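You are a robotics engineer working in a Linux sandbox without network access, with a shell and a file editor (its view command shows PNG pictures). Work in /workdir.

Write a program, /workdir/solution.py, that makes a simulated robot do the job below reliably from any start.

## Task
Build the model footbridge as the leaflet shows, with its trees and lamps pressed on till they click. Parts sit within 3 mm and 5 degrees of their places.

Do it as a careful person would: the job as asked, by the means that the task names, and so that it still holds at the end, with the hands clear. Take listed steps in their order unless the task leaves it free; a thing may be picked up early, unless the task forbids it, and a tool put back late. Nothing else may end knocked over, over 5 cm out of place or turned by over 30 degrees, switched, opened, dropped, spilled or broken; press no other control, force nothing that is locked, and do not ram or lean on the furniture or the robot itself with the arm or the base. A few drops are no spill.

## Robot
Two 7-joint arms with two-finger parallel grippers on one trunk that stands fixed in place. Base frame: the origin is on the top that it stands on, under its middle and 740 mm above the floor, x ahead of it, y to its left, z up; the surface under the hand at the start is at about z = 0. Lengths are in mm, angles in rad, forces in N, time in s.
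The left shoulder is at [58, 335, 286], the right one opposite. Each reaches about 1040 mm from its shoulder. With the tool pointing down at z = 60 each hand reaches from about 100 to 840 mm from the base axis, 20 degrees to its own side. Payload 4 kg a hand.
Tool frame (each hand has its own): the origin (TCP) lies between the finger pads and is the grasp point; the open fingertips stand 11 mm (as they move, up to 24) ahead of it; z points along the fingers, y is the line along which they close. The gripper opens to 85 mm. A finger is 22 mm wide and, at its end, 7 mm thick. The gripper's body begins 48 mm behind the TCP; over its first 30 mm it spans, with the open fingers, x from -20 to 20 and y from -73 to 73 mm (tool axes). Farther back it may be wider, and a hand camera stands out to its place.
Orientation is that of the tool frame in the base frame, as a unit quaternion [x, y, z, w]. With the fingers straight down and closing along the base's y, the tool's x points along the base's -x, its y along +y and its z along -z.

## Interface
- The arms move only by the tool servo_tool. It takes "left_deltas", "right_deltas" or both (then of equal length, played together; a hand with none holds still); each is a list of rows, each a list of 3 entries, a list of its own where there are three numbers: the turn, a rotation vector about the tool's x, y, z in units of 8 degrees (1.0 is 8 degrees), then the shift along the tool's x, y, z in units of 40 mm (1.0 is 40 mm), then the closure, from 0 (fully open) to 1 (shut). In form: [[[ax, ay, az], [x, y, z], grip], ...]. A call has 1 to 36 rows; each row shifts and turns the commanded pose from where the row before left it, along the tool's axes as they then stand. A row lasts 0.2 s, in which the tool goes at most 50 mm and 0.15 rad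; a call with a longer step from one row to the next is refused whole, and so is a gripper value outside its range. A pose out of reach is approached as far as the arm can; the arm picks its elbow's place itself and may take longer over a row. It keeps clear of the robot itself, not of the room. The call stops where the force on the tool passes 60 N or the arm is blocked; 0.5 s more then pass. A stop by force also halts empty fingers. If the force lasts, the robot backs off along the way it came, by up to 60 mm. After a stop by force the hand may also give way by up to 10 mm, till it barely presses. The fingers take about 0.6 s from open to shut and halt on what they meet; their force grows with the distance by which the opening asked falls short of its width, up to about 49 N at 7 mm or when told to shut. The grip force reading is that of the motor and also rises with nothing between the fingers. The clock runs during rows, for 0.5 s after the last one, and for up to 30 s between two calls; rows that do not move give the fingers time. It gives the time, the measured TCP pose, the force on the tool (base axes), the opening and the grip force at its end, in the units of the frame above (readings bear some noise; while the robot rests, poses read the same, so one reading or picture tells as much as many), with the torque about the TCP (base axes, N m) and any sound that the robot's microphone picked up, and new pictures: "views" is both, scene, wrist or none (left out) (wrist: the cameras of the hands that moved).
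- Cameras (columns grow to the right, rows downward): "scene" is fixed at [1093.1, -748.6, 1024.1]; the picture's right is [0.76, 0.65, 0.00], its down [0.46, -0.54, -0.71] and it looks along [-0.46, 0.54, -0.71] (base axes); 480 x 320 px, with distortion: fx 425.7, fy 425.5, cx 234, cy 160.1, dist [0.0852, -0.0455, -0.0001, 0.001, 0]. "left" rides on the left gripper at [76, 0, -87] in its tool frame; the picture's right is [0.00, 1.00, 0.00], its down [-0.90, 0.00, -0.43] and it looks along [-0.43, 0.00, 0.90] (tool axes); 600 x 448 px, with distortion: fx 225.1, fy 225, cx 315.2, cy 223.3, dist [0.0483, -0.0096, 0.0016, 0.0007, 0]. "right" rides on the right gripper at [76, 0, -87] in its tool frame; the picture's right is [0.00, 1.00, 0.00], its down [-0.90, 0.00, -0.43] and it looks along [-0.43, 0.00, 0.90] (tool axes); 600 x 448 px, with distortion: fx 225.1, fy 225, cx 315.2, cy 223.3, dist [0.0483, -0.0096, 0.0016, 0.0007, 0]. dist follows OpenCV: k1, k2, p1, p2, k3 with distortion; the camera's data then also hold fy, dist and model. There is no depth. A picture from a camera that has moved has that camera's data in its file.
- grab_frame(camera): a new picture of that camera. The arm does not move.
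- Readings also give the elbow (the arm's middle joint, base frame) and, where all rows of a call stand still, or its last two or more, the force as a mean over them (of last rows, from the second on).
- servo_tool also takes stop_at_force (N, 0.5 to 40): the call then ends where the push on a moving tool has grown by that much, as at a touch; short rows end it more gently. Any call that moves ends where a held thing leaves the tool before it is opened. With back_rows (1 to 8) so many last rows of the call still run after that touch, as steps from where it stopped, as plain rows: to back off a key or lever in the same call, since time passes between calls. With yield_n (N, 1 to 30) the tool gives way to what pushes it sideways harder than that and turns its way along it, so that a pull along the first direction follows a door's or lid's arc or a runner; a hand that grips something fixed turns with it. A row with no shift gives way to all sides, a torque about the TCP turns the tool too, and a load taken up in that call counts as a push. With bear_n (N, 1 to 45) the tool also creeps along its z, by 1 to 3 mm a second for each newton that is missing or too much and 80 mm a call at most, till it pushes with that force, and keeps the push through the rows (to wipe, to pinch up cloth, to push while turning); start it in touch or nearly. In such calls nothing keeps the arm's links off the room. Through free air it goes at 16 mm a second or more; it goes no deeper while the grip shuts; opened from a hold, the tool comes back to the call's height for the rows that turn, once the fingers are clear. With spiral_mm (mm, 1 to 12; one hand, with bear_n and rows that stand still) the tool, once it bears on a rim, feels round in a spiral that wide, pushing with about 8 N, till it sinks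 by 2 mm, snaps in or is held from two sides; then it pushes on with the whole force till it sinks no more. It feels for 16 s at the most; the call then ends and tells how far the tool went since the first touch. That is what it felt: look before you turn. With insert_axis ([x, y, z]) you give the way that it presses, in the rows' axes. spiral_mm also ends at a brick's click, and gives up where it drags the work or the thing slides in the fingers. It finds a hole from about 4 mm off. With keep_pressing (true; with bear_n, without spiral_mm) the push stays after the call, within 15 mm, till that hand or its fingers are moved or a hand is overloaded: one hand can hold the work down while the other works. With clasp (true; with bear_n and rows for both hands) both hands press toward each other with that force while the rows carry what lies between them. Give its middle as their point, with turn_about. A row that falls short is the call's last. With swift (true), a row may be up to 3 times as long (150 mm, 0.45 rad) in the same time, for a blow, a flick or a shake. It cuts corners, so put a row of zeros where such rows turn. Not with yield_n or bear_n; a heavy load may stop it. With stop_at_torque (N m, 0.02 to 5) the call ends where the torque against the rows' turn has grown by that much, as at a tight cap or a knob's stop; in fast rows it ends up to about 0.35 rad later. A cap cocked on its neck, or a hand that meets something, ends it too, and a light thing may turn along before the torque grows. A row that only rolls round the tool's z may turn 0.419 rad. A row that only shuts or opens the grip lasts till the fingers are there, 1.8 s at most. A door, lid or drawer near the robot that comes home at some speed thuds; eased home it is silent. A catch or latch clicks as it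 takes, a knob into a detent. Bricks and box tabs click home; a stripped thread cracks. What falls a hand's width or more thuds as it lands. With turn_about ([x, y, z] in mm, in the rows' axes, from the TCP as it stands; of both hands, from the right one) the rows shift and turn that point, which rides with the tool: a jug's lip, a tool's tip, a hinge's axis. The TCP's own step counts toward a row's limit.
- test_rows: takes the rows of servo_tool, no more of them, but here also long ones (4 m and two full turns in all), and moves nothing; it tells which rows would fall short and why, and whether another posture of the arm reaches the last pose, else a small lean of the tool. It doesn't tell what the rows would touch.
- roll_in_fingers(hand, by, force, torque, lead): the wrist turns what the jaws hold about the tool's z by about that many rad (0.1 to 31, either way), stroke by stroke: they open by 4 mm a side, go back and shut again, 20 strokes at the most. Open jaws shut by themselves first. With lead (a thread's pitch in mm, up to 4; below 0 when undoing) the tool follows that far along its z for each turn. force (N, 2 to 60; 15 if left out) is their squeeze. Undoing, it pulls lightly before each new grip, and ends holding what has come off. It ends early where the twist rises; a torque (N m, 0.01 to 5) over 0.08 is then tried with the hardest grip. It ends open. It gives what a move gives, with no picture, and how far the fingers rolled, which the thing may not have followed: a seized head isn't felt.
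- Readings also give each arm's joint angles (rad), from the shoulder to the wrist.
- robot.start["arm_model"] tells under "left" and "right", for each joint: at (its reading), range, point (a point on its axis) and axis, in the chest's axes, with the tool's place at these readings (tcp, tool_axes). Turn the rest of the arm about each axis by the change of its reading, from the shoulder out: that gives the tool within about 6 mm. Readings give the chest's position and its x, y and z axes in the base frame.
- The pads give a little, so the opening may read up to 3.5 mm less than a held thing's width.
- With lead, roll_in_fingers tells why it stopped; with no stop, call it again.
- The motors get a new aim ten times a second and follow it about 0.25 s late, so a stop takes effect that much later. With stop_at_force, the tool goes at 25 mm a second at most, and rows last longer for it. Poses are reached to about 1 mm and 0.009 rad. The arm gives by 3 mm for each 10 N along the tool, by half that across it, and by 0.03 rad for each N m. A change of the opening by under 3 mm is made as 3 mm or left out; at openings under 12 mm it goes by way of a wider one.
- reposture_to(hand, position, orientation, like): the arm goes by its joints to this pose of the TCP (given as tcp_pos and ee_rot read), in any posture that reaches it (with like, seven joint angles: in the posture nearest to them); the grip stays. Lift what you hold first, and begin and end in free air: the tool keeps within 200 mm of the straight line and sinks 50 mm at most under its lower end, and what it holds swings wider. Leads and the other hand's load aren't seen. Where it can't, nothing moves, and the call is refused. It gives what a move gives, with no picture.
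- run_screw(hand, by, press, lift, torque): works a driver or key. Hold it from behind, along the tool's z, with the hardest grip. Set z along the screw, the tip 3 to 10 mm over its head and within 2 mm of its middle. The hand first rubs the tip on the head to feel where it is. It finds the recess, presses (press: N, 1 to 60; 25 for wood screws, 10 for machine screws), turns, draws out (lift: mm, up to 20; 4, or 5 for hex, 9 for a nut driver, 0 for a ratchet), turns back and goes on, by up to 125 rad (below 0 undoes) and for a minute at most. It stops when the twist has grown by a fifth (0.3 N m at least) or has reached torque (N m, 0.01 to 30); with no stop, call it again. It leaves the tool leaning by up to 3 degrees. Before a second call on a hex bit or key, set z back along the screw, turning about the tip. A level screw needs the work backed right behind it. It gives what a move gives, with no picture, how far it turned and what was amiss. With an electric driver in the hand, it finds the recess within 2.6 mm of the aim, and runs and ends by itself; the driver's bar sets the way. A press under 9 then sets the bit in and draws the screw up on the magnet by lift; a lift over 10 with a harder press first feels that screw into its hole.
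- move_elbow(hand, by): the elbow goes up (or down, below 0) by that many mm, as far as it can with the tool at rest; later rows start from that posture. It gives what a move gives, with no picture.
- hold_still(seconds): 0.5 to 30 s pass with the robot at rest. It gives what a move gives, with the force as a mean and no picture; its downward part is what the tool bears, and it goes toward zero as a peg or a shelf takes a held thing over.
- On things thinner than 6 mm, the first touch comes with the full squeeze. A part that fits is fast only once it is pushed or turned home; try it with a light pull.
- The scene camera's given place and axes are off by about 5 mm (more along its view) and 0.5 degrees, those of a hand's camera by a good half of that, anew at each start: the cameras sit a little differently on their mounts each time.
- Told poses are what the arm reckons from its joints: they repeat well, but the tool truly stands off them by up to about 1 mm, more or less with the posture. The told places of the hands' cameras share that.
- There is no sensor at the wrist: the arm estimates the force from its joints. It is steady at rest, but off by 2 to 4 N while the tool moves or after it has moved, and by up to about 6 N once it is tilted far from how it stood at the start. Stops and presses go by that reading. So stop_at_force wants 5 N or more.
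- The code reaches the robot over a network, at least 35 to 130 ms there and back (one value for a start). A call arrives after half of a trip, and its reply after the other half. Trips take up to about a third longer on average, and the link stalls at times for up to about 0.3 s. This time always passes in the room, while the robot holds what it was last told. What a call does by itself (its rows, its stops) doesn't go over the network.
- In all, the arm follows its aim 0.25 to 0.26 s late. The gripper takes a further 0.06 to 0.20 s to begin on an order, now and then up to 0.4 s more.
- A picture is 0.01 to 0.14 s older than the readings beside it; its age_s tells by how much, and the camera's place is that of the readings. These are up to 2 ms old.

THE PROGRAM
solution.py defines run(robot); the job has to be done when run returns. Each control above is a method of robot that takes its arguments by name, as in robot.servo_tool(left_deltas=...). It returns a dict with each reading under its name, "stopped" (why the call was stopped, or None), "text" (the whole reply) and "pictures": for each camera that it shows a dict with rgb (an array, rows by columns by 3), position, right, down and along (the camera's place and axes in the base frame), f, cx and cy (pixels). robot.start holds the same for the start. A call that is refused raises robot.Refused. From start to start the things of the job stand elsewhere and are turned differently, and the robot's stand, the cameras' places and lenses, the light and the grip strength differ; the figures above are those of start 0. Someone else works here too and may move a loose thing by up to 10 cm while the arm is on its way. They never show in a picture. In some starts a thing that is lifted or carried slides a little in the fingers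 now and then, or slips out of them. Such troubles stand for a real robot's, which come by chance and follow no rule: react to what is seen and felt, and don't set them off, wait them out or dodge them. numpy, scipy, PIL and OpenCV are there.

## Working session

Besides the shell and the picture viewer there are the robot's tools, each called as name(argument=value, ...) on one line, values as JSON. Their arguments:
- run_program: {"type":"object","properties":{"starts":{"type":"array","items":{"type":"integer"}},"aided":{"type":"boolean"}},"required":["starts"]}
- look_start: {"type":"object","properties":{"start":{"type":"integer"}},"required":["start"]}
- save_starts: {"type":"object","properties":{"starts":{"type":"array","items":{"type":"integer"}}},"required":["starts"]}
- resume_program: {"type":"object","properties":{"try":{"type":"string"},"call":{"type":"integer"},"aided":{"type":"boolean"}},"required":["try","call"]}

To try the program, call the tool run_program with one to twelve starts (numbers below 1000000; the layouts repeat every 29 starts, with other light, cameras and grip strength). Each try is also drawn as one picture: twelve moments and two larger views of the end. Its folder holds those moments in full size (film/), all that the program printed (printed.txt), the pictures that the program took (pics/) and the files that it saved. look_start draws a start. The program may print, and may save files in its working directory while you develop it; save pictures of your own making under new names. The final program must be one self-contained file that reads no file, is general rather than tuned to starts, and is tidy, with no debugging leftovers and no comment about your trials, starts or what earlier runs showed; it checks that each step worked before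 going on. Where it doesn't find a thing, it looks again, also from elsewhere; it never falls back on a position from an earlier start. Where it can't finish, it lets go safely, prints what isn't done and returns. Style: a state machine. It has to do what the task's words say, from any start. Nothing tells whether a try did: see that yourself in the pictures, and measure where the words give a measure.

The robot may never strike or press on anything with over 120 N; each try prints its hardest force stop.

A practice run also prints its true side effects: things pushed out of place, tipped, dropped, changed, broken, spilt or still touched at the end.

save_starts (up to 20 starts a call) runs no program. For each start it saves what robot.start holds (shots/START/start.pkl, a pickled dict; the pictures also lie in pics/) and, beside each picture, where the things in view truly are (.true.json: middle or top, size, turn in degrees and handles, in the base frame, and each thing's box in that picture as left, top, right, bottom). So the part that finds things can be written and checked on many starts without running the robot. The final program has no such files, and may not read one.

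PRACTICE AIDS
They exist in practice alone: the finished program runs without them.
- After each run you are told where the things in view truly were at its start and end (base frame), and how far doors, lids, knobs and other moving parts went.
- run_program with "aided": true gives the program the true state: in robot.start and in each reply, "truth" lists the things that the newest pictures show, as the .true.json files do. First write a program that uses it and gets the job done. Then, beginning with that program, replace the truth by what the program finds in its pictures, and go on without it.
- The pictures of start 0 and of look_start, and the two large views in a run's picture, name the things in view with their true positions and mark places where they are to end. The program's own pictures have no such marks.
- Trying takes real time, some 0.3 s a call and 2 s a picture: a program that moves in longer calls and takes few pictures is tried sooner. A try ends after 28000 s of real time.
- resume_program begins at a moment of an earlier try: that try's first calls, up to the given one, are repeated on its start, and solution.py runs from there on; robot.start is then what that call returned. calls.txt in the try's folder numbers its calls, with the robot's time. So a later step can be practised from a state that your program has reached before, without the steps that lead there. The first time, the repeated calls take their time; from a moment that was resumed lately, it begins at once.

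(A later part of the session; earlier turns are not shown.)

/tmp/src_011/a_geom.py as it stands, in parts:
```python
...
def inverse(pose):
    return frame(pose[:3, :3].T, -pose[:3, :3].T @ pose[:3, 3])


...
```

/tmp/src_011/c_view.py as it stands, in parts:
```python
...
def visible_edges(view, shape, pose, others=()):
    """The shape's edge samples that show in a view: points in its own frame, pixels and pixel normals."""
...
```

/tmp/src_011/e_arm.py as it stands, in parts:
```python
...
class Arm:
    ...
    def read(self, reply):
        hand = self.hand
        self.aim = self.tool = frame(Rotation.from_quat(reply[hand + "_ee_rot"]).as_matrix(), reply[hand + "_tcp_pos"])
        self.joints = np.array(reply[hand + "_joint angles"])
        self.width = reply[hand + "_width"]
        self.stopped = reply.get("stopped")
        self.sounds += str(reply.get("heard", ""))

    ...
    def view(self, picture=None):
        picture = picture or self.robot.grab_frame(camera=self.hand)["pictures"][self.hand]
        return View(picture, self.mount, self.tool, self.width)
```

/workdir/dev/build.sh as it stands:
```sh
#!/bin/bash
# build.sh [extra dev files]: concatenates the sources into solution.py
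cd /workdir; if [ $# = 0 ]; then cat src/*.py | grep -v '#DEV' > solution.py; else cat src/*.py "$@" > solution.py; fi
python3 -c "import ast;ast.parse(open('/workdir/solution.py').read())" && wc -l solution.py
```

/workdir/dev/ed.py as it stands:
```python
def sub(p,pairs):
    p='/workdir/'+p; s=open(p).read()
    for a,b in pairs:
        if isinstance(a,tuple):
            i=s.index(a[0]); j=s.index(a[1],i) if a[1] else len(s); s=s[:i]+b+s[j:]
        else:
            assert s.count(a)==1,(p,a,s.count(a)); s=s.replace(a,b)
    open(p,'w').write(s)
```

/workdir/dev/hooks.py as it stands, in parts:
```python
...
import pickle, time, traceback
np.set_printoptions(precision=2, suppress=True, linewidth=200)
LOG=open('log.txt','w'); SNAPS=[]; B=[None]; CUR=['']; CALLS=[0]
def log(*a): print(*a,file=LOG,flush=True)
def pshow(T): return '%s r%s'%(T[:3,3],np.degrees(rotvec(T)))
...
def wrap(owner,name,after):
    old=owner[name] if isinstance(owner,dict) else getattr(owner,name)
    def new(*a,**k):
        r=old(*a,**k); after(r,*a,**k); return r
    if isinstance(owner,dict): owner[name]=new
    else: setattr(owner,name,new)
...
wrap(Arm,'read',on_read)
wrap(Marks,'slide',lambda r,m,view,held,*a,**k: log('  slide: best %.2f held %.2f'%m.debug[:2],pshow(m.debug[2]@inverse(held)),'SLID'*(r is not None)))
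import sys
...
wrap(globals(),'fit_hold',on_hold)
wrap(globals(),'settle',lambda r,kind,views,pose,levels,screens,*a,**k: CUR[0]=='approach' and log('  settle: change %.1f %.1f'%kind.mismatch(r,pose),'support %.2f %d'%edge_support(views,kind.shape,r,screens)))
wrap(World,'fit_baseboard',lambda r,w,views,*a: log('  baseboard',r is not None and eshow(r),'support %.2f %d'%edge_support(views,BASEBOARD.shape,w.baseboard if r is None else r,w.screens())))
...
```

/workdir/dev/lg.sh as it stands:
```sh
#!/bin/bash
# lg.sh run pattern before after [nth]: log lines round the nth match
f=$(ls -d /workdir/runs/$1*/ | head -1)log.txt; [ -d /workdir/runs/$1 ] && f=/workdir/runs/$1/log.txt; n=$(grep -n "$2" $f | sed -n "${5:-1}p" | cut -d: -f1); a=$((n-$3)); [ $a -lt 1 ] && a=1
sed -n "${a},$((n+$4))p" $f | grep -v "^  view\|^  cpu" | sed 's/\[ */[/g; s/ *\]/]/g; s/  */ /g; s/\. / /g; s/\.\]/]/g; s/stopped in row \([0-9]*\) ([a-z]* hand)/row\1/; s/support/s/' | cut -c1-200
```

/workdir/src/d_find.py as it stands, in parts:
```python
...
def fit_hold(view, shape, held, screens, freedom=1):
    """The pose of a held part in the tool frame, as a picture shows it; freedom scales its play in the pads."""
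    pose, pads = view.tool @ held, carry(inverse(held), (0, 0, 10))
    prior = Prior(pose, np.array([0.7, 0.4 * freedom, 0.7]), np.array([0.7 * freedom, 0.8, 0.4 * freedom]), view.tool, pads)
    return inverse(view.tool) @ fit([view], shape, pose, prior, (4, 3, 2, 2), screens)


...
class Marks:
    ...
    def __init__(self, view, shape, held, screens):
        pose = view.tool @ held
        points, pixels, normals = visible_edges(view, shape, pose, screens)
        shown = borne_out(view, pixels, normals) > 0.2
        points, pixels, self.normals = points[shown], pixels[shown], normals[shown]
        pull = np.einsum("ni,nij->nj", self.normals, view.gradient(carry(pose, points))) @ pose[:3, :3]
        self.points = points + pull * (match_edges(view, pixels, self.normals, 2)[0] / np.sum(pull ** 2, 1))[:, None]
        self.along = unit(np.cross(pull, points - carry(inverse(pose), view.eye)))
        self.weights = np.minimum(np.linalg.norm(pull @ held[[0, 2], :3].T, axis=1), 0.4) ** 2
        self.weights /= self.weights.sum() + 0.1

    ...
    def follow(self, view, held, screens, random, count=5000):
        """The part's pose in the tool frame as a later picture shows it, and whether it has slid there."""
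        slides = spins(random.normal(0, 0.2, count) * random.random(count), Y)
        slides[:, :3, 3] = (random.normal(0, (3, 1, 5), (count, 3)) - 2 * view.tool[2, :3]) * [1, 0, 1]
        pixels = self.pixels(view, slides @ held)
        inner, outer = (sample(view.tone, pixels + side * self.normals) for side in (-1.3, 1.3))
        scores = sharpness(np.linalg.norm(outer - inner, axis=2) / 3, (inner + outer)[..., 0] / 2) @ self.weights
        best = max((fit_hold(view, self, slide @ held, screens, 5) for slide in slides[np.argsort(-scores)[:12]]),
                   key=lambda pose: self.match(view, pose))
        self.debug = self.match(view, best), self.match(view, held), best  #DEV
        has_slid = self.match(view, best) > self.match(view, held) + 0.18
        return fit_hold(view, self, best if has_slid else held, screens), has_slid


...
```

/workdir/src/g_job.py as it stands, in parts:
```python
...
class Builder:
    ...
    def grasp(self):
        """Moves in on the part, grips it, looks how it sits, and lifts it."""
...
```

View /workdir/pics/a.png

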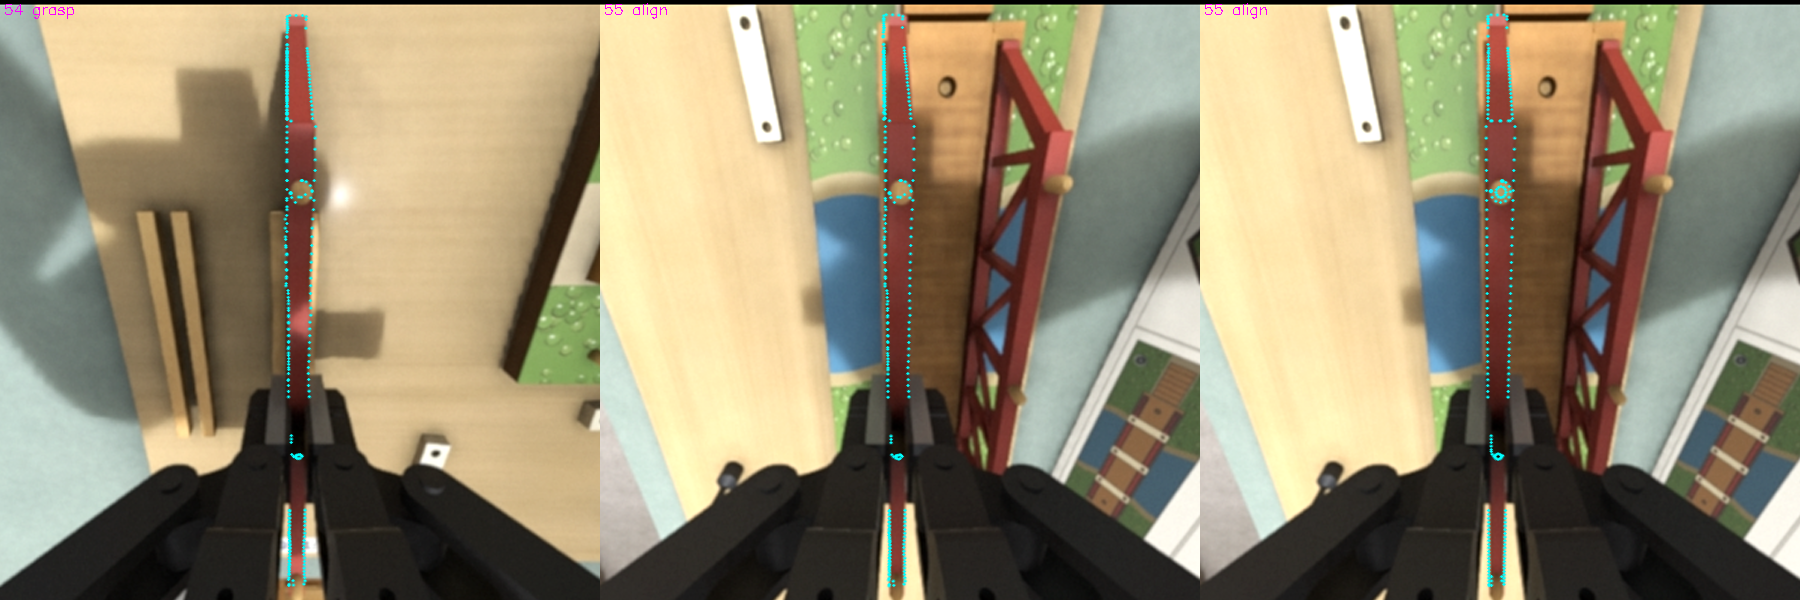

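```bash
cd /workdir && cat > /tmp/e.py <<'EOF'
exec(open('/workdir/dev/ed.py').read())
sub('src/d_find.py',[
("        return fit_hold(view, self, best if has_slid else held, screens), has_slid\n","        return fit_hold(view, self.shape, best if has_slid else held, screens), has_slid\n"),
("        pose = view.tool @ held\n        points, pixels, normals = visible_edges(view, shape, pose, screens)\n","        self.shape, pose = shape, view.tool @ held\n        points, pixels, normals = visible_edges(view, shape, pose, screens)\n"),
])
sub('dev/hooks.py',[
(("wrap(Marks,'slide'","wrap(globals(),'settle'"),'''wrap(Marks,'follow',lambda r,m,view,held,*a,**k: log('  slide: best %.2f held %.2f'%m.debug[:2],pshow(m.debug[2]@inverse(held)),'SLID'*int(r[1])))
wrap(globals(),'hold_support',lambda r,view,shape,held,*a: log('  hold: from planned',pshow(held@inverse(B[0].transfer.grasp.held)),'support %.2f'%r))
'''),
("np.set_printoptions","import warnings; warnings.filterwarnings('ignore',message='Gimbal')\nnp.set_printoptions"),
])
EOF
python3 /tmp/e.py; python3 dev/h2.py 011_start2 011_start3 011_start10 > /tmp/a.txt & python3 dev/h2.py 010_start3 010_start18 010_start25 > /tmp/b.txt; wait; grep -h "SLID\|truss\|mean" /tmp/a.txt /tmp/b.txt; dev/lg.sh 011_start10 "truss stood" 22 22 | cut -c1-150
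```

```text
start2 92 lamp 0.86 0.22 SLID foot moved [-0.4 -2.1 -0.3] rot [ 1.6  0.5 -0.4] vs run [ 0.5  0.  -2.1]
start2 95 lamp 0.85 0.40 SLID foot moved [ 0.8  0.6 -3.1] rot [-0.4  0.4  0.1] vs run [ 0.5  0.  -2. ]
start2 97 lamp 0.83 0.27 SLID foot moved [ 0.3 -0.9 -3. ] rot [ 0.6  1.  -0.2] vs run [ 0.4  0.  -1.6]
start3 33 deck 0.71 0.20 SLID foot moved [ 0.3 -0.   5.6] rot [ 0.3  0.  -0.1] vs run [-1.6  0.1 -0. ]
start3 45 stair 0.65 0.35 SLID foot moved [-0.3 -0.1  2.2] rot [ 0.2 -0.1 -0.3] vs run [ 0.  -0.   0.1]
start3 64 cross beam 0.73 0.16 SLID foot moved [ 0.2 -0.1  1.2] rot [ 0.  -1.8  0.3] vs run [ 0.6 -0.  -0.6]
start3 73 tree 0.80 0.57 SLID foot moved [-1.9  0.5  1.5] rot [-0.2 -0.5 -0.4] vs run [ 0.5  0.  -0.3]
start3 96 lamp 0.83 0.12 SLID foot moved [-0.3 -3.9 -3.4] rot [ 2.8  0.1 -0.8] vs run [ 0.3  0.  -1.5]
start3 101 lamp 0.80 0.20 SLID foot moved [ 0.3  1.5 -1.2] rot [-1.1  0.4 -0. ] vs run [ 0.6 -0.  -1.6]
start10 41 stair 0.63 0.31 SLID foot moved [ 0.1 -0.1  2.1] rot [ 0.3  2.  -0.1] vs run [-0.  0.  0.]
start10 50 truss 0.68 0.44 SLID foot moved [0.3 0.3 3.6] rot [-0.2  0.3  0.1] vs run [0.7 0.  3.5]
start10 51 truss 0.74 0.59  foot moved [ 0.5  0.7 -0.1] rot [-0.5  0.2 -0. ] vs run [ 1.1 -0.   0.2]
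start10 52 truss 0.74 0.68  foot moved [ 0.4 -0.1 -0.1] rot [ 0.1  0.1 -0. ] vs run [1.5 0.2 0.1]
pier 7 mean [ 0.15 -0.03 -0.15  0.03 -0.01 -0.04] sd [0.15 0.05 0.16 0.12 0.07 0.09]
deck 4 mean [ 0.02  0.    0.09  0.05 -0.01  0.09] sd [0.07 0.02 0.09 0.06 0.03 0.08]
stair 8 mean [-0.03  0.03 -0.07 -0.05  0.02 -0.03] sd [0.17 0.04 0.15 0.07 0.04 0.09]
truss 7 mean [ 0.49 -0.05 -0.02  0.14  0.07 -0.09] sd [1.88 0.41 0.25 0.19 0.32 0.03]
cross beam 9 mean [ 0.1  -0.01 -0.01 -0.16 -0.    0.13] sd [0.5  0.07 0.5  0.11 0.06 0.11]
tree 12 mean [ 0.02  0.01  0.11 -0.04 -0.01  0.08] sd [0.25 0.09 0.3  0.05 0.08 0.18]
lamp 14 mean [-0.01  0.01 -0.09 -0.02  0.01  0.1 ] sd [0.21 0.09 0.4  0.1  0.04 0.07]
start3 64 truss 0.72 0.43 SLID foot moved [0.2 0.2 3.3] rot [-0.2  0.1 -0. ] vs run [0.8 0.1 3.3]
start3 65 truss 0.74 0.74  foot moved [-0.2  0.1 -0. ] rot [-0.2 -0.1 -0.1] vs run [-2.3  0.   2. ]
start3 66 truss 0.76 0.70  foot moved [-0. -0.  0.] rot [ 0.  -0.1  0. ] vs run [-2.6  0.8  2. ]
start3 67 truss 0.77 0.74  foot moved [ 0.2  0.1 -0.1] rot [-0.1  0.1 -0. ] vs run [-2.9  1.1  2. ]
start3 68 truss 0.81 0.69  foot moved [-0.5 -0.2 -0. ] rot [ 0.2 -0.4  0. ] vs run [0.2 0.1 0.2]
start3 86 cross beam 0.75 0.16 SLID foot moved [-0.1 -0.   1.4] rot [ 0.  -0.7  0. ] vs run [ 0.2 -0.  -0.6]
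start25 22 pier 0.68 0.26 SLID foot moved [-0.1 -0.   6.4] rot [-0.1  0.5  0.3] vs run [-0.1 -0.   0.1]
start25 113 lamp 0.72 0.39 SLID foot moved [ 0.4  0.3 -2.5] rot [-0.3  1.2 -0.1] vs run [ 1.1 -0.  -2.4]
pier 7 mean [-0.05 -0.02  0.06  0.05  0.    0.  ] sd [0.18 0.09 0.11 0.12 0.09 0.11]
deck 3 mean [ 0.03 -0.01  0.12  0.04  0.01  0.15] sd [0.03 0.01 0.04 0.03 0.02 0.07]
stair 19 mean [ 0.41  0.03 -0.82  0.    0.01 -0.03] sd [1.11 0.1  1.95 0.13 0.07 0.1 ]
truss 12 mean [-0.08  0.03 -0.07 -0.06  0.06 -0.03] sd [0.27 0.18 0.25 0.19 0.12 0.06]
cross beam 14 mean [ 0.07  0.01  0.05 -0.12  0.03  0.12] sd [0.31 0.05 0.33 0.12 0.05 0.13]
tree 22 mean [ 0.05 -0.01  0.17 -0.01 -0.01  0.15] sd [0.43 0.1  0.58 0.28 0.12 0.41]
lamp 5 mean [-0.04  0.    0.04  0.01 -0.03 -0.01] sd [0.05 0.05 0.09 0.04 0.04 0.05]
 settle: change 0.5 0.1 s 0.78 680
GRASP
 t325.0 r tcp[506.3 -434.5 139.5] w24.0 g0 F[0 2 1] 
 t328.2 r tcp[506.3 -434 91.4] w24.0 g0 F[0 0 2] 
 t329.1 r tcp[506.4 -433.9 91.6] w9.9 g0 F[0 0 2] 
 t330.5 r tcp[506.4 -433.9 91.5] w5.6 g35 F[1 0 2] 
 hold: from planned [0.14 0.33 -0.12] r[0.33 -0.19 -0.02] change [-0.08 0.68 -0.18] r[0.22 0.16 0.08] s 0.79
 t332.1 r tcp[506.9 -434.6 113.1] w5.6 g35 F[-0 -0 -4] 
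CARRY
 t336.2 r tcp[431.8 -68.4 171.3] w6.1 g35 F[0 3 -0] 
ALIGN
 slide: best 0.63 held 0.46 [-0.18 0.01 3.85] r[-0.17 0.4 0.09] 
 hold: from planned [0.15 0.39 -0.04] r[0.2 -0.5 0.06] change [0.01 0.05 0.08] r[-0.13 -0.31 0.08] s 0.70
 baseboard [455 -69 27.8] e[0 -0 90] s 0.79 759
 refit deck [0.2 0.3 36.2] e[0.8 -0.1 0.1] s 0.84
 t338.1 r tcp[433.3 -68.6 160.6] w6.1 g35 F[0 1 1] off [-0.11 -0.42 13.35] 0.30 
SEAT
 t340.8 r tcp[433.4 -68.7 151.4] w6.1 g35 F[0 1 2] off [0.13 -0.41 4.15] 0.13 row11: touch 
 t343.9 r tcp[434 -68.7 151.4] w6.1 g35 F[-0 1 1] off [0.13 -1.01 4.15] 0.13 row13: touch 
 t346.0 r tcp[433.4 -68.8 172.7] w6.1 g35 F[0 1 -2] off [-0.31 -0.51 25.45] 0.30 
 SETBACK the truss stood on a rim
ALIGN
 slide: best 0.68 held 0.45 [0.13 -0.1 3.23] r[-0.43 -0.03 -0.03] SLID
 hold: from planned [0.28 0.27 3.16] r[-0.41 -0.52 0.02] change [0.01 -0.02 -0.03] r[-0.19 0.01 -0.01] s 0.71
 baseboard [455.3 -69.2 28] e[-0 0 90] s 0.80 750
 refit deck [0.1 0.5 36.2] e[1.1 -0.1 0.2] s 0.86
 SETBACK the truss slid in the fingers
CARRY
 t348.6 r tcp[433.2 -69.3 175.7] w6.1 g35 F[0 2 -0] 
ALIGN
 slide: best 0.68 held 0.66 [-0.03 0.04 0] r[0.22 -0.01 -0.01] 
 hold: from planned [0.26 0.29 3.15] r[-0.2 -0.53 0.01] change [-0.03 0.03 -0.01] r[0.21 -0.01 -0.01] s 0.75
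 baseboard [455.5 -68.7 27.8] e[0 -0.1 90] s 0.79 768
 refit deck [0 0.6 36.2] e[1.3 -0.1 0.2] s 0.87
 t350.5 r tcp[433.9 -68.6 164] w6.1 g35 F[0 1 -0] off [-0.02 -0.52 13.6] 0.02 
SEAT
 t353.6 r tcp[433.7 -68.7 151.5] w6.1 g34 F[-0 1 1] off [-0.13 -0.32 1.1] 0.02 row13: touch 
RELEASE
 t354.9 r tcp[433.7 -68.7 151.4] w14.1 g0 F[-0 0 1] 
 t356.9 r tcp[433.6 -68.2 199.6] w14.1 g0 F[-0 0 -1] 
 t358.4 r tcp[433.5 -68.2 199.4] w60.5 g0 F[-0 0 -1] 
```

```bash
cd /workdir && grep -c "slipped out" runs/0{09,10,11}*/log.txt | grep -v ":0"; grep -h "slipped out\|isn't where\|have moved" runs/0{09,10,11}*/log.txt | sort | uniq -c; dev/build.sh dev/hooks.py
```

```text
runs/009_start0/log.txt:1
runs/009_start8/log.txt:1
runs/010_start3/log.txt:2
runs/011_start2/log.txt:1
      1   SETBACK the pier slipped out
      1   SETBACK the stair isn't where it was
      1   SETBACK the stair slipped out
      1   SETBACK the tree isn't where it was
      3   SETBACK the tree slipped out
      2   SETBACK things have moved
2185 solution.py
```

run_program(starts=[20,22,23,24,26,4,5,6,7,9])

```text
start 20: the program ran to its end; ended at 1073 s after 580 calls; force stops 0; side effects: none; picture: runs/012_start20/film.png
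truly, at the start (base frame, mm): bridge baseboard middle [455.0, -70.0, 25.0], turned 90.0 degrees; bridge deck middle [610.0, -70.0, 20.0], turned 90.0 degrees; bridge pier middle [497.0, 194.0, 36.0], turned 40.0 degrees; bridge stair middle [427.0, 370.0, 17.0], turned 5.0 degrees; bridge truss middle [505.0, -380.0, 55.0], turned -180.0 degrees; bridge pier middle [572.0, 194.0, 36.0], turned 52.0 degrees; bridge stair middle [323.0, 268.0, 17.0], turned -104.0 degrees; bridge truss middle [505.0, -435.0, 55.0], turned -180.0 degrees; cross beam middle [651.0, -294.0, 17.0], turned -144.0 degrees; cross beam middle [341.0, -134.0, 5.0], turned 179.0 degrees; cross beam middle [560.0, -307.0, 17.0], turned 125.0 degrees; model street lamp middle [625.0, 105.0, 54.0], turned 90.0 degrees; model tree middle [604.0, 258.0, 27.0], turned 57.0 degrees; model street lamp middle [625.0, 160.0, 54.0], turned 90.0 degrees; model tree middle [651.0, 356.0, 15.0], turned 7.0 degrees; bridge project board middle [525.0, -70.0, 11.0], turned 90.0 degrees
truly, at the end (base frame, mm): bridge baseboard middle [455.0, -70.0, 25.0], turned 90.0 degrees; bridge deck middle [456.0, -70.0, 72.0], turned 90.0 degrees; bridge pier middle [455.0, 35.0, 52.0], turned -90.0 degrees; bridge stair middle [455.0, 87.0, 54.0], turned -90.0 degrees; bridge truss middle [434.0, -69.0, 111.0], turned -90.0 degrees; bridge pier middle [456.0, -175.0, 52.0], turned -90.0 degrees; bridge stair middle [456.0, -227.0, 54.0], turned 90.0 degrees; bridge truss middle [478.0, -70.0, 111.0], turned -90.0 degrees; cross beam middle [456.0, -140.0, 149.0], turned -90.0 degrees; cross beam middle [456.0, 1.0, 149.0], turned 90.0 degrees; cross beam middle [455.0, -69.0, 149.0], turned 90.0 degrees; model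 street lamp middle [625.0, 105.0, 54.0], turned 90.0 degrees; model tree middle [402.0, 90.0, 73.0], turned 102.0 degrees; model street lamp middle [625.0, 160.0, 54.0], turned 90.0 degrees; model tree middle [651.0, 356.0, 15.0], turned 7.0 degrees; orange t-shirt middle [180.0, -544.0, 39.0], its own corners (two of the hem, then the upper outer ends) [[185.0, -463.0, 6.0], [203.0, -539.0, 5.0], [82.0, -560.0, 5.0], [253.0, -483.0, 7.0]], the middle of its top edge [128.0, -636.0, 6.0], 17% lying open
Setback: the pier slipped out
Setback: the stair slid in the fingers
Setback: no tree is to be had
Setback: no tree is to be had
Setback: no tree is to be had
Setback: no tree is to be had
Setback: no tree is to be had
Setback: no tree is to be had
Setback: no tree is to be had
Setback: no tree is to be had
Setback: no tree is to be had
Setback: no tree is to be had
Setback: no tree is to be had
Setback: no tree is to be had
Setback: no tree is to be had
Setback: no tree is to be had
Not in place: tree, lamp, lamp
views 148 calls 311 cpu 278

start 22: the program ran to its end; ended at 841 s after 467 calls; force stops 0; side effects: none; picture: runs/012_start22/film.png
truly, at the start (base frame, mm): bridge baseboard middle [455.0, -70.0, 25.0], turned 90.0 degrees; bridge deck middle [610.0, -70.0, 20.0], turned 90.0 degrees; bridge pier middle [514.0, 180.0, 36.0], turned -112.0 degrees; bridge stair middle [341.0, 267.0, 32.0], turned -9.0 degrees; bridge truss middle [505.0, -380.0, 55.0], turned 180.0 degrees; bridge pier middle [576.0, 294.0, 36.0], turned -97.0 degrees; bridge stair middle [354.0, 339.0, 34.0], turned 149.0 degrees; bridge truss middle [505.0, -435.0, 55.0], turned 180.0 degrees; cross beam middle [409.0, -329.0, 17.0], turned -58.0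 degrees; cross beam middle [651.0, -320.0, 17.0], turned 41.0 degrees; cross beam middle [478.0, -323.0, 17.0], turned 49.0 degrees; model street lamp middle [625.0, 105.0, 54.0], turned 90.0 degrees; model tree middle [478.0, 371.0, 15.0], turned 51.0 degrees; model street lamp middle [625.0, 160.0, 54.0], turned 90.0 degrees; model tree middle [670.0, 378.0, 15.0], turned 21.0 degrees; bridge project board middle [525.0, -70.0, 11.0], turned 90.0 degrees
truly, at the end (base frame, mm): bridge baseboard middle [455.0, -70.0, 25.0], turned 90.0 degrees; bridge deck middle [456.0, -71.0, 72.0], turned 90.0 degrees; bridge pier middle [455.0, 35.0, 52.0], turned -90.0 degrees; bridge stair middle [455.0, -227.0, 54.0], turned 90.0 degrees; bridge truss middle [478.0, -70.0, 111.0], turned -90.0 degrees; bridge pier middle [455.0, -175.0, 52.0], turned 90.0 degrees; bridge stair middle [454.0, 87.0, 54.0], turned -90.0 degrees; bridge truss middle [434.0, -71.0, 111.0], turned -90.0 degrees; cross beam middle [456.0, -71.0, 149.0], turned -90.0 degrees; cross beam middle [456.0, -1.0, 149.0], turned 90.0 degrees; cross beam middle [456.0, -141.0, 149.0], turned 90.0 degrees; model street lamp middle [508.0, -240.0, 70.0], turned 90.0 degrees; model tree middle [402.0, -230.0, 73.0], turned -52.0 degrees; model street lamp middle [508.0, 100.0, 70.0], turned 88.0 degrees; model tree middle [402.0, 90.0, 73.0], turned -123.0 degrees; orange t-shirt middle [180.0, -544.0, 39.0], its own corners (two of the hem, then the upper outer ends) [[185.0, -463.0, 6.0], [203.0, -539.0, 5.0], [82.0, -560.0, 5.0], [253.0, -483.0, 7.0]], the middle of its top edge [127.0, -636.0, 6.0], 17% lying open
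Setback: the stair isn't where it was
The footbridge is built.
views 108 calls 277 cpu 177

start 23: the program ran to its end; ended at 2822 s after 2063 calls; force stops 0; side effects: none; picture: runs/012_start23/film.png
truly, at the start (base frame, mm): bridge baseboard middle [455.0, -70.0, 25.0], turned 90.0 degrees; bridge deck middle [610.0, -70.0, 20.0], turned 90.0 degrees; bridge pier middle [557.0, 185.0, 36.0], turned -157.0 degrees; bridge stair middle [442.0, 252.0, 38.0], turned -43.0 degrees; bridge truss middle [505.0, -380.0, 55.0], turned -180.0 degrees; bridge pier middle [546.0, 284.0, 36.0], turned 143.0 degrees; bridge stair middle [446.0, 389.0, 17.0], turned -28.0 degrees; bridge truss middle [505.0, -435.0, 55.0], turned -180.0 degrees; cross beam middle [512.0, -308.0, 17.0], turned 92.0 degrees; cross beam middle [432.0, -326.0, 17.0], turned -121.0 degrees; cross beam middle [666.0, -288.0, 17.0], turned 47.0 degrees; model street lamp middle [625.0, 105.0, 54.0], turned 90.0 degrees; model tree middle [324.0, 272.0, 15.0], turned -148.0 degrees; model street lamp middle [625.0, 160.0, 54.0], turned 90.0 degrees; model tree middle [655.0, 300.0, 27.0], turned 91.0 degrees; bridge project board middle [525.0, -70.0, 11.0], turned 90.0 degrees
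truly, at the end (base frame, mm): bridge baseboard middle [455.0, -70.0, 25.0], turned 90.0 degrees; bridge deck middle [455.0, -70.0, 72.0], turned 90.0 degrees; bridge pier middle [455.0, -175.0, 52.0], turned 90.0 degrees; bridge stair middle [455.0, 87.0, 54.0], turned -90.0 degrees; bridge truss middle [506.0, -419.0, 24.0], turned -180.0 degrees; bridge pier middle [456.0, 35.0, 52.0], turned 90.0 degrees; bridge stair middle [456.0, -227.0, 54.0], turned 90.0 degrees; bridge truss middle [433.0, -70.0, 111.0], turned -90.0 degrees; cross beam middle [512.0, -308.0, 17.0], turned 92.0 degrees; cross beam middle [429.0, -319.0, 41.0], turned -90.0 degrees; cross beam middle [666.0, -288.0, 17.0], turned 47.0 degrees; model street lamp middle [625.0, 105.0, 54.0], turned 90.0 degrees; model tree middle [324.0, 272.0, 15.0], turned -148.0 degrees; model street lamp middle [625.0, 160.0, 54.0], turned 90.0 degrees; model tree middle [655.0, 300.0, 27.0], turned 91.0 degrees; orange t-shirt middle [180.0, -544.0, 39.0], its own corners (two of the hem, then the upper outer ends) [[185.0, -463.0, 6.0], [203.0, -539.0, 5.0], [82.0, -560.0, 5.0], [253.0, -483.0, 7.0]], the middle of its top edge [128.0, -636.0, 6.0], 17% lying open
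Setback: the truss slipped out
Setback: the truss was not free to be taken
Setback: no truss is to be had
Setback: things have moved
Setback: no truss is to be had
Setback: no truss is to be had
Setback: the truss isn't where it was
Setback: the truss slid in the fingers
Setback: no truss is to be had
Setback: the cross beam slid in the fingers
Setback: no truss is to be had
Setback: the cross beam slid in the fingers
Setback: no truss is to be had
Setback: the cross beam slid in the fingers
Setback: no truss is to be had
Setback: the cross beam slid in the fingers
Setback: no truss is to be had
Setback: the cross beam was missed
Setback: no truss is to be had
Setback: no truss is to be had
Setback: no truss is to be had
Setback: no truss is to be had
Not in place: truss, cross beam, cross beam, cross beam, tree, tree, lamp, lamp
views 491 calls 1254 cpu 582

start 24: the program ran to its end; ended at 818 s after 471 calls; force stops 0; side effects: none; picture: runs/012_start24/film.png
truly, at the start (base frame, mm): bridge baseboard middle [476.0, -125.0, 25.0], turned 96.0 degrees; bridge deck middle [610.0, -120.0, 20.0], turned 90.0 degrees; bridge pier middle [549.0, 134.0, 36.0], turned -39.0 degrees; bridge stair middle [691.0, 316.0, 26.0], turned -143.0 degrees; bridge truss middle [505.0, -430.0, 55.0], turned 180.0 degrees; bridge pier middle [510.0, 209.0, 36.0], turned 43.0 degrees; bridge stair middle [536.0, 306.0, 32.0], turned 156.0 degrees; bridge truss middle [505.0, -485.0, 55.0], turned 180.0 degrees; cross beam middle [673.0, -181.0, 17.0], turned 23.0 degrees; cross beam middle [678.0, -264.0, 17.0], turned 33.0 degrees; cross beam middle [622.0, -355.0, 17.0], turned 173.0 degrees; model street lamp middle [625.0, 55.0, 54.0], turned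 90.0 degrees; model tree middle [425.0, 324.0, 15.0], turned 78.0 degrees; model street lamp middle [625.0, 110.0, 54.0], turned 90.0 degrees; model tree middle [583.0, 239.0, 27.0], turned -177.0 degrees; bridge project board middle [525.0, -120.0, 11.0], turned 90.0 degrees
truly, at the end (base frame, mm): bridge baseboard middle [476.0, -125.0, 25.0], turned 96.0 degrees; bridge deck middle [477.0, -125.0, 72.0], turned 96.0 degrees; bridge pier middle [465.0, -21.0, 52.0], turned -84.0 degrees; bridge stair middle [459.0, 31.0, 54.0], turned -84.0 degrees; bridge truss middle [455.0, -127.0, 111.0], turned -84.0 degrees; bridge pier middle [488.0, -230.0, 52.0], turned -84.0 degrees; bridge stair middle [493.0, -281.0, 54.0], turned 96.0 degrees; bridge truss middle [499.0, -123.0, 111.0], turned -84.0 degrees; cross beam middle [470.0, -56.0, 149.0], turned 96.0 degrees; cross beam middle [477.0, -125.0, 149.0], turned 96.0 degrees; cross beam middle [484.0, -194.0, 149.0], turned -84.0 degrees; model street lamp middle [547.0, -288.0, 70.0], turned 29.0 degrees; model tree middle [441.0, -290.0, 73.0], turned -20.0 degrees; model street lamp middle [510.0, 50.0, 70.0], turned 89.0 degrees; model tree middle [405.0, 28.0, 73.0], turned -126.0 degrees; orange t-shirt middle [180.0, -594.0, 39.0], its own corners (two of the hem, then the upper outer ends) [[185.0, -513.0, 6.0], [203.0, -589.0, 5.0], [82.0, -610.0, 5.0], [253.0, -533.0, 7.0]], the middle of its top edge [127.0, -686.0, 6.0], 17% lying open
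Setback: the pier isn't where it was
Setback: no deck is to be had
Setback: the stair stood on a rim
Setback: the lamp didn't click
The footbridge is built.
views 110 calls 277 cpu 185

start 26: the program ran to its end; ended at 755 s after 431 calls; force stops 0; side effects: none; picture: runs/012_start26/film.png
truly, at the start (base frame, mm): bridge baseboard middle [457.0, -65.0, 25.0], turned 91.0 degrees; bridge deck middle [580.0, -113.0, 20.0], turned -90.0 degrees; bridge pier middle [523.0, 201.0, 36.0], turned 91.0 degrees; bridge stair middle [471.0, 351.0, 34.0], turned 110.0 degrees; bridge truss middle [511.0, -374.0, 55.0], turned -179.0 degrees; bridge pier middle [506.0, 260.0, 36.0], turned 46.0 degrees; bridge stair middle [582.0, 362.0, 32.0], turned 161.0 degrees; bridge truss middle [512.0, -429.0, 55.0], turned -179.0 degrees; cross beam middle [450.0, -325.0, 17.0], turned -47.0 degrees; cross beam middle [595.0, -321.0, 17.0], turned 146.0 degrees; cross beam middle [673.0, -177.0, 17.0], turned 162.0 degrees; model street lamp middle [624.0, 113.0, 54.0], turned 91.0 degrees; model tree middle [674.0, 312.0, 27.0], turned 174.0 degrees; model street lamp middle [623.0, 168.0, 54.0], turned 91.0 degrees; model tree middle [673.0, 152.0, 27.0], turned -67.0 degrees; bridge project board middle [527.0, -64.0, 11.0], turned 91.0 degrees
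truly, at the end (base frame, mm): bridge baseboard middle [456.0, -65.0, 25.0], turned 91.0 degrees; bridge deck middle [457.0, -65.0, 72.0], turned -89.0 degrees; bridge pier middle [458.0, -170.0, 52.0], turned 91.0 degrees; bridge stair middle [459.0, -222.0, 54.0], turned 91.0 degrees; bridge truss middle [479.0, -64.0, 111.0], turned -89.0 degrees; bridge pier middle [455.0, 40.0, 52.0], turned -89.0 degrees; bridge stair middle [454.0, 92.0, 54.0], turned -90.0 degrees; bridge truss middle [435.0, -64.0, 111.0], turned -89.0 degrees; cross beam middle [458.0, -134.0, 149.0], turned -90.0 degrees; cross beam middle [457.0, -64.0, 149.0], turned -90.0 degrees; cross beam middle [457.0, 6.0, 149.0], turned -90.0 degrees; model street lamp middle [512.0, -234.0, 70.0], turned 90.0 degrees; model tree middle [401.0, 94.0, 73.0], turned -133.0 degrees; model street lamp middle [507.0, 106.0, 70.0], turned 91.0 degrees; model tree middle [405.0, -226.0, 73.0], turned -122.0 degrees; orange t-shirt middle [180.0, -544.0, 39.0], its own corners (two of the hem, then the upper outer ends) [[185.0, -463.0, 6.0], [203.0, -539.0, 5.0], [82.0, -560.0, 5.0], [253.0, -483.0, 7.0]], the middle of its top edge [128.0, -636.0, 6.0], 17% lying open
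Setback: the stair stood on a rim
The footbridge is built.
views 100 calls 258 cpu 167

start 4: the program ran to its end; ended at 1226 s after 845 calls; force stops 0; side effects: none; picture: runs/012_start4/film.png
truly, at the start (base frame, mm): bridge baseboard middle [412.0, -20.0, 25.0], turned 90.0 degrees; bridge deck middle [598.0, -48.0, 20.0], turned -104.0 degrees; bridge pier middle [525.0, 195.0, 36.0], turned 90.0 degrees; bridge stair middle [484.0, 321.0, 38.0], turned 81.0 degrees; bridge truss middle [505.0, -380.0, 55.0], turned -180.0 degrees; bridge pier middle [562.0, 279.0, 36.0], turned 118.0 degrees; bridge stair middle [417.0, 375.0, 26.0], turned 10.0 degrees; bridge truss middle [505.0, -435.0, 55.0], turned -180.0 degrees; cross beam middle [470.0, -325.0, 17.0], turned -69.0 degrees; cross beam middle [618.0, -277.0, 17.0], turned -105.0 degrees; cross beam middle [673.0, -370.0, 17.0], turned 4.0 degrees; model street lamp middle [625.0, 105.0, 54.0], turned 90.0 degrees; model tree middle [371.0, 244.0, 27.0], turned -107.0 degrees; model street lamp middle [625.0, 160.0, 54.0], turned 90.0 degrees; model tree middle [544.0, 351.0, 18.0], turned 65.0 degrees; bridge project board middle [525.0, -70.0, 11.0], turned 90.0 degrees
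truly, at the end (base frame, mm): bridge baseboard middle [412.0, -20.0, 25.0], turned 90.0 degrees; bridge deck middle [598.0, -48.0, 20.0], turned -104.0 degrees; bridge pier middle [525.0, 195.0, 36.0], turned 90.0 degrees; bridge stair middle [484.0, 321.0, 38.0], turned 81.0 degrees; bridge truss middle [505.0, -380.0, 55.0], turned -180.0 degrees; bridge pier middle [562.0, 279.0, 36.0], turned 118.0 degrees; bridge stair middle [417.0, 375.0, 26.0], turned 10.0 degrees; bridge truss middle [505.0, -435.0, 55.0], turned -180.0 degrees; cross beam middle [470.0, -325.0, 17.0], turned -69.0 degrees; cross beam middle [618.0, -277.0, 17.0], turned -105.0 degrees; cross beam middle [673.0, -370.0, 17.0], turned 4.0 degrees; model street lamp middle [625.0, 105.0, 54.0], turned 90.0 degrees; model tree middle [371.0, 244.0, 27.0], turned -107.0 degrees; model street lamp middle [625.0, 160.0, 54.0], turned 90.0 degrees; model tree middle [544.0, 351.0, 18.0], turned 65.0 degrees; orange t-shirt middle [180.0, -544.0, 39.0], its own corners (two of the hem, then the upper outer ends) [[185.0, -463.0, 6.0], [203.0, -539.0, 5.0], [82.0, -560.0, 5.0], [253.0, -483.0, 7.0]], the middle of its top edge [128.0, -636.0, 6.0], 17% lying open
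Setback: the bench wasn't made out
Setback: the bench wasn't made out
Setback: the bench wasn't made out
Setback: the bench wasn't made out
Setback: the bench wasn't made out
Setback: the bench wasn't made out
Setback: the bench wasn't made out
Setback: the bench wasn't made out
Setback: the bench wasn't made out
Setback: the bench wasn't made out
Setback: the bench wasn't made out
Setback: the bench wasn't made out
Setback: the bench wasn't made out
Setback: the bench wasn't made out
Not in place: pier, pier, deck, stair, stair, truss, truss, cross beam, cross beam, cross beam, tree, tree, lamp, lamp
views 254 calls 310 cpu 151

start 5: the program ran to its end; ended at 786 s after 461 calls; force stops 0; side effects: none; picture: runs/012_start5/film.png
truly, at the start (base frame, mm): bridge baseboard middle [446.0, -67.0, 25.0], turned 89.0 degrees; bridge deck middle [601.0, -69.0, 20.0], turned 89.0 degrees; bridge pier middle [519.0, 197.0, 36.0], turned 89.0 degrees; bridge stair middle [330.0, 295.0, 32.0], turned -143.0 degrees; bridge truss middle [492.0, -378.0, 55.0], turned 179.0 degrees; bridge pier middle [550.0, 259.0, 36.0], turned 137.0 degrees; bridge stair middle [458.0, 362.0, 32.0], turned -126.0 degrees; bridge truss middle [492.0, -433.0, 55.0], turned 179.0 degrees; cross beam middle [669.0, -188.0, 17.0], turned -28.0 degrees; cross beam middle [618.0, -244.0, 17.0], turned -81.0 degrees; cross beam middle [504.0, -315.0, 17.0], turned 147.0 degrees; model street lamp middle [618.0, 106.0, 54.0], turned 89.0 degrees; model tree middle [579.0, 370.0, 15.0], turned 44.0 degrees; model street lamp middle [619.0, 161.0, 54.0], turned 89.0 degrees; model tree middle [641.0, 322.0, 27.0], turned 113.0 degrees; bridge project board middle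 [516.0, -68.0, 11.0], turned 89.0 degrees
truly, at the end (base frame, mm): bridge baseboard middle [445.0, -67.0, 25.0], turned 89.0 degrees; bridge deck middle [446.0, -67.0, 72.0], turned 89.0 degrees; bridge pier middle [444.0, -172.0, 52.0], turned 89.0 degrees; bridge stair middle [444.0, -224.0, 54.0], turned 89.0 degrees; bridge truss middle [468.0, -67.0, 111.0], turned -91.0 degrees; bridge pier middle [447.0, 38.0, 52.0], turned 89.0 degrees; bridge stair middle [448.0, 89.0, 54.0], turned -90.0 degrees; bridge truss middle [423.0, -66.0, 111.0], turned -91.0 degrees; cross beam middle [445.0, -136.0, 149.0], turned -90.0 degrees; cross beam middle [447.0, 4.0, 149.0], turned -91.0 degrees; cross beam middle [445.0, -66.0, 149.0], turned -90.0 degrees; model street lamp middle [496.0, -238.0, 70.0], turned 90.0 degrees; model tree middle [395.0, 93.0, 73.0], turned -118.0 degrees; model street lamp middle [501.0, 102.0, 70.0], turned 89.0 degrees; model tree middle [390.0, -227.0, 73.0], turned 82.0 degrees; orange t-shirt middle [180.0, -544.0, 39.0], its own corners (two of the hem, then the upper outer ends) [[185.0, -463.0, 6.0], [203.0, -539.0, 5.0], [82.0, -560.0, 5.0], [253.0, -483.0, 7.0]], the middle of its top edge [128.0, -636.0, 6.0], 17% lying open
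Setback: the pier slipped out
Setback: the lamp slid in the fingers
The footbridge is built.
views 105 calls 275 cpu 184

start 6: the program ran to its end; ended at 906 s after 499 calls; force stops 0; side effects: none; picture: runs/012_start6/film.png
truly, at the start (base frame, mm): bridge baseboard middle [455.0, -70.0, 25.0], turned 90.0 degrees; bridge deck middle [610.0, -70.0, 20.0], turned 90.0 degrees; bridge pier middle [494.0, 195.0, 36.0], turned 15.0 degrees; bridge stair middle [387.0, 185.0, 38.0], turned -87.0 degrees; bridge truss middle [505.0, -380.0, 55.0], turned 180.0 degrees; bridge pier middle [525.0, 275.0, 36.0], turned 90.0 degrees; bridge stair middle [398.0, 300.0, 38.0], turned 66.0 degrees; bridge truss middle [505.0, -435.0, 55.0], turned 180.0 degrees; cross beam middle [666.0, -62.0, 17.0], turned -3.0 degrees; cross beam middle [452.0, -308.0, 17.0], turned 45.0 degrees; cross beam middle [638.0, -283.0, 17.0], turned 47.0 degrees; model street lamp middle [625.0, 105.0, 54.0], turned 90.0 degrees; model tree middle [613.0, 323.0, 27.0], turned 105.0 degrees; model street lamp middle [625.0, 160.0, 54.0], turned 90.0 degrees; model tree middle [671.0, 343.0, 21.0], turned 134.0 degrees; bridge project board middle [525.0, -70.0, 11.0], turned 90.0 degrees
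truly, at the end (base frame, mm): bridge baseboard middle [455.0, -70.0, 25.0], turned 90.0 degrees; bridge deck middle [456.0, -70.0, 72.0], turned 90.0 degrees; bridge pier middle [455.0, -175.0, 52.0], turned -90.0 degrees; bridge stair middle [455.0, 87.0, 54.0], turned -90.0 degrees; bridge truss middle [478.0, -69.0, 111.0], turned -90.0 degrees; bridge pier middle [456.0, 35.0, 52.0], turned 90.0 degrees; bridge stair middle [455.0, -227.0, 54.0], turned 90.0 degrees; bridge truss middle [434.0, -70.0, 111.0], turned -90.0 degrees; cross beam middle [456.0, -69.0, 149.0], turned 91.0 degrees; cross beam middle [456.0, -140.0, 149.0], turned 91.0 degrees; cross beam middle [457.0, 1.0, 149.0], turned 91.0 degrees; model street lamp middle [508.0, 100.0, 70.0], turned 91.0 degrees; model tree middle [402.0, -230.0, 73.0], turned 79.0 degrees; model street lamp middle [508.0, -240.0, 70.0], turned 150.0 degrees; model tree middle [402.0, 90.0, 73.0], turned 33.0 degrees; orange t-shirt middle [180.0, -544.0, 39.0], its own corners (two of the hem, then the upper outer ends) [[185.0, -463.0, 6.0], [203.0, -539.0, 5.0], [82.0, -560.0, 5.0], [253.0, -483.0, 7.0]], the middle of its top edge [127.0, -636.0, 6.0], 17% lying open
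Setback: the pier isn't where it was
Setback: the pier slipped out
Setback: the tree didn't stay
The footbridge is built.
views 118 calls 291 cpu 192

start 7: the program ran to its end; ended at 761 s after 427 calls; force stops 0; side effects: none; picture: runs/012_start7/film.png
truly, at the start (base frame, mm): bridge baseboard middle [455.0, -70.0, 25.0], turned 90.0 degrees; bridge deck middle [610.0, -70.0, 20.0], turned 90.0 degrees; bridge pier middle [566.0, 213.0, 36.0], turned 156.0 degrees; bridge stair middle [379.0, 171.0, 38.0], turned 5.0 degrees; bridge truss middle [505.0, -380.0, 55.0], turned -180.0 degrees; bridge pier middle [525.0, 275.0, 36.0], turned 90.0 degrees; bridge stair middle [401.0, 378.0, 26.0], turned -87.0 degrees; bridge truss middle [505.0, -435.0, 55.0], turned -180.0 degrees; cross beam middle [668.0, -268.0, 17.0], turned -85.0 degrees; cross beam middle [679.0, -126.0, 17.0], turned -146.0 degrees; cross beam middle [502.0, -308.0, 17.0], turned -45.0 degrees; model street lamp middle [625.0, 105.0, 54.0], turned 90.0 degrees; model tree middle [462.0, 280.0, 27.0], turned 124.0 degrees; model street lamp middle [625.0, 160.0, 54.0], turned 90.0 degrees; model tree middle [674.0, 208.0, 27.0], turned -106.0 degrees; bridge project board middle [525.0, -70.0, 11.0], turned 90.0 degrees
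truly, at the end (base frame, mm): bridge baseboard middle [455.0, -70.0, 25.0], turned 90.0 degrees; bridge deck middle [455.0, -70.0, 72.0], turned 90.0 degrees; bridge pier middle [455.0, -175.0, 52.0], turned 90.0 degrees; bridge stair middle [454.0, -228.0, 54.0], turned 90.0 degrees; bridge truss middle [477.0, -70.0, 111.0], turned -90.0 degrees; bridge pier middle [455.0, 35.0, 52.0], turned 90.0 degrees; bridge stair middle [455.0, 87.0, 54.0], turned -90.0 degrees; bridge truss middle [433.0, -70.0, 111.0], turned -90.0 degrees; cross beam middle [455.0, -139.0, 149.0], turned -90.0 degrees; cross beam middle [456.0, 0.0, 149.0], turned -90.0 degrees; cross beam middle [456.0, -69.0, 149.0], turned -89.0 degrees; model street lamp middle [508.0, -240.0, 70.0], turned 0.0 degrees; model tree middle [401.0, 90.0, 73.0], turned 70.0 degrees; model street lamp middle [507.0, 100.0, 70.0], turned 90.0 degrees; model tree middle [402.0, -230.0, 73.0], turned 82.0 degrees; orange t-shirt middle [180.0, -544.0, 39.0], its own corners (two of the hem, then the upper outer ends) [[185.0, -463.0, 6.0], [203.0, -539.0, 5.0], [82.0, -560.0, 5.0], [253.0, -483.0, 7.0]], the middle of its top edge [127.0, -636.0, 6.0], 17% lying open
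Setback: the deck slid in the fingers
Setback: the cross beam stood on a rim
The footbridge is built.
views 97 calls 256 cpu 169

start 9: the program ran to its end; ended at 802 s after 476 calls; force stops 0; side effects: none; picture: runs/012_start9/film.png
truly, at the start (base frame, mm): bridge baseboard middle [461.0, -107.0, 25.0], turned -84.0 degrees; bridge deck middle [610.0, -70.0, 20.0], turned 90.0 degrees; bridge pier middle [525.0, 195.0, 36.0], turned 90.0 degrees; bridge stair middle [686.0, 257.0, 38.0], turned -114.0 degrees; bridge truss middle [505.0, -380.0, 55.0], turned -180.0 degrees; bridge pier middle [521.0, 264.0, 36.0], turned 178.0 degrees; bridge stair middle [350.0, 268.0, 34.0], turned 160.0 degrees; bridge truss middle [505.0, -435.0, 55.0], turned -180.0 degrees; cross beam middle [660.0, -240.0, 17.0], turned -80.0 degrees; cross beam middle [464.0, -346.0, 17.0], turned -89.0 degrees; cross beam middle [672.0, -349.0, 17.0], turned 17.0 degrees; model street lamp middle [625.0, 105.0, 54.0], turned 90.0 degrees; model tree middle [651.0, 369.0, 15.0], turned -149.0 degrees; model street lamp middle [625.0, 160.0, 54.0], turned 90.0 degrees; model tree middle [466.0, 315.0, 27.0], turned 7.0 degrees; bridge project board middle [525.0, -70.0, 11.0], turned 90.0 degrees
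truly, at the end (base frame, mm): bridge baseboard middle [461.0, -107.0, 25.0], turned -85.0 degrees; bridge deck middle [461.0, -107.0, 72.0], turned 95.0 degrees; bridge pier middle [470.0, -212.0, 52.0], turned 95.0 degrees; bridge stair middle [446.0, 49.0, 54.0], turned -84.0 degrees; bridge truss middle [439.0, -110.0, 111.0], turned -85.0 degrees; bridge pier middle [451.0, -3.0, 52.0], turned 95.0 degrees; bridge stair middle [476.0, -264.0, 54.0], turned 95.0 degrees; bridge truss middle [483.0, -105.0, 111.0], turned -85.0 degrees; cross beam middle [461.0, -107.0, 149.0], turned -84.0 degrees; cross beam middle [467.0, -177.0, 149.0], turned -84.0 degrees; cross beam middle [456.0, -38.0, 149.0], turned 96.0 degrees; model street lamp middle [424.0, -281.0, 70.0], turned 90.0 degrees; model tree middle [499.0, 57.0, 73.0], turned 131.0 degrees; model street lamp middle [392.0, 57.0, 70.0], turned 90.0 degrees; model tree middle [528.0, -261.0, 73.0], turned 101.0 degrees; orange t-shirt middle [180.0, -544.0, 39.0], its own corners (two of the hem, then the upper outer ends) [[185.0, -463.0, 6.0], [203.0, -539.0, 5.0], [82.0, -560.0, 5.0], [253.0, -483.0, 7.0]], the middle of its top edge [128.0, -636.0, 6.0], 17% lying open
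Setback: the stair slid in the fingers
The footbridge is built.
views 108 calls 289 cpu 167
```

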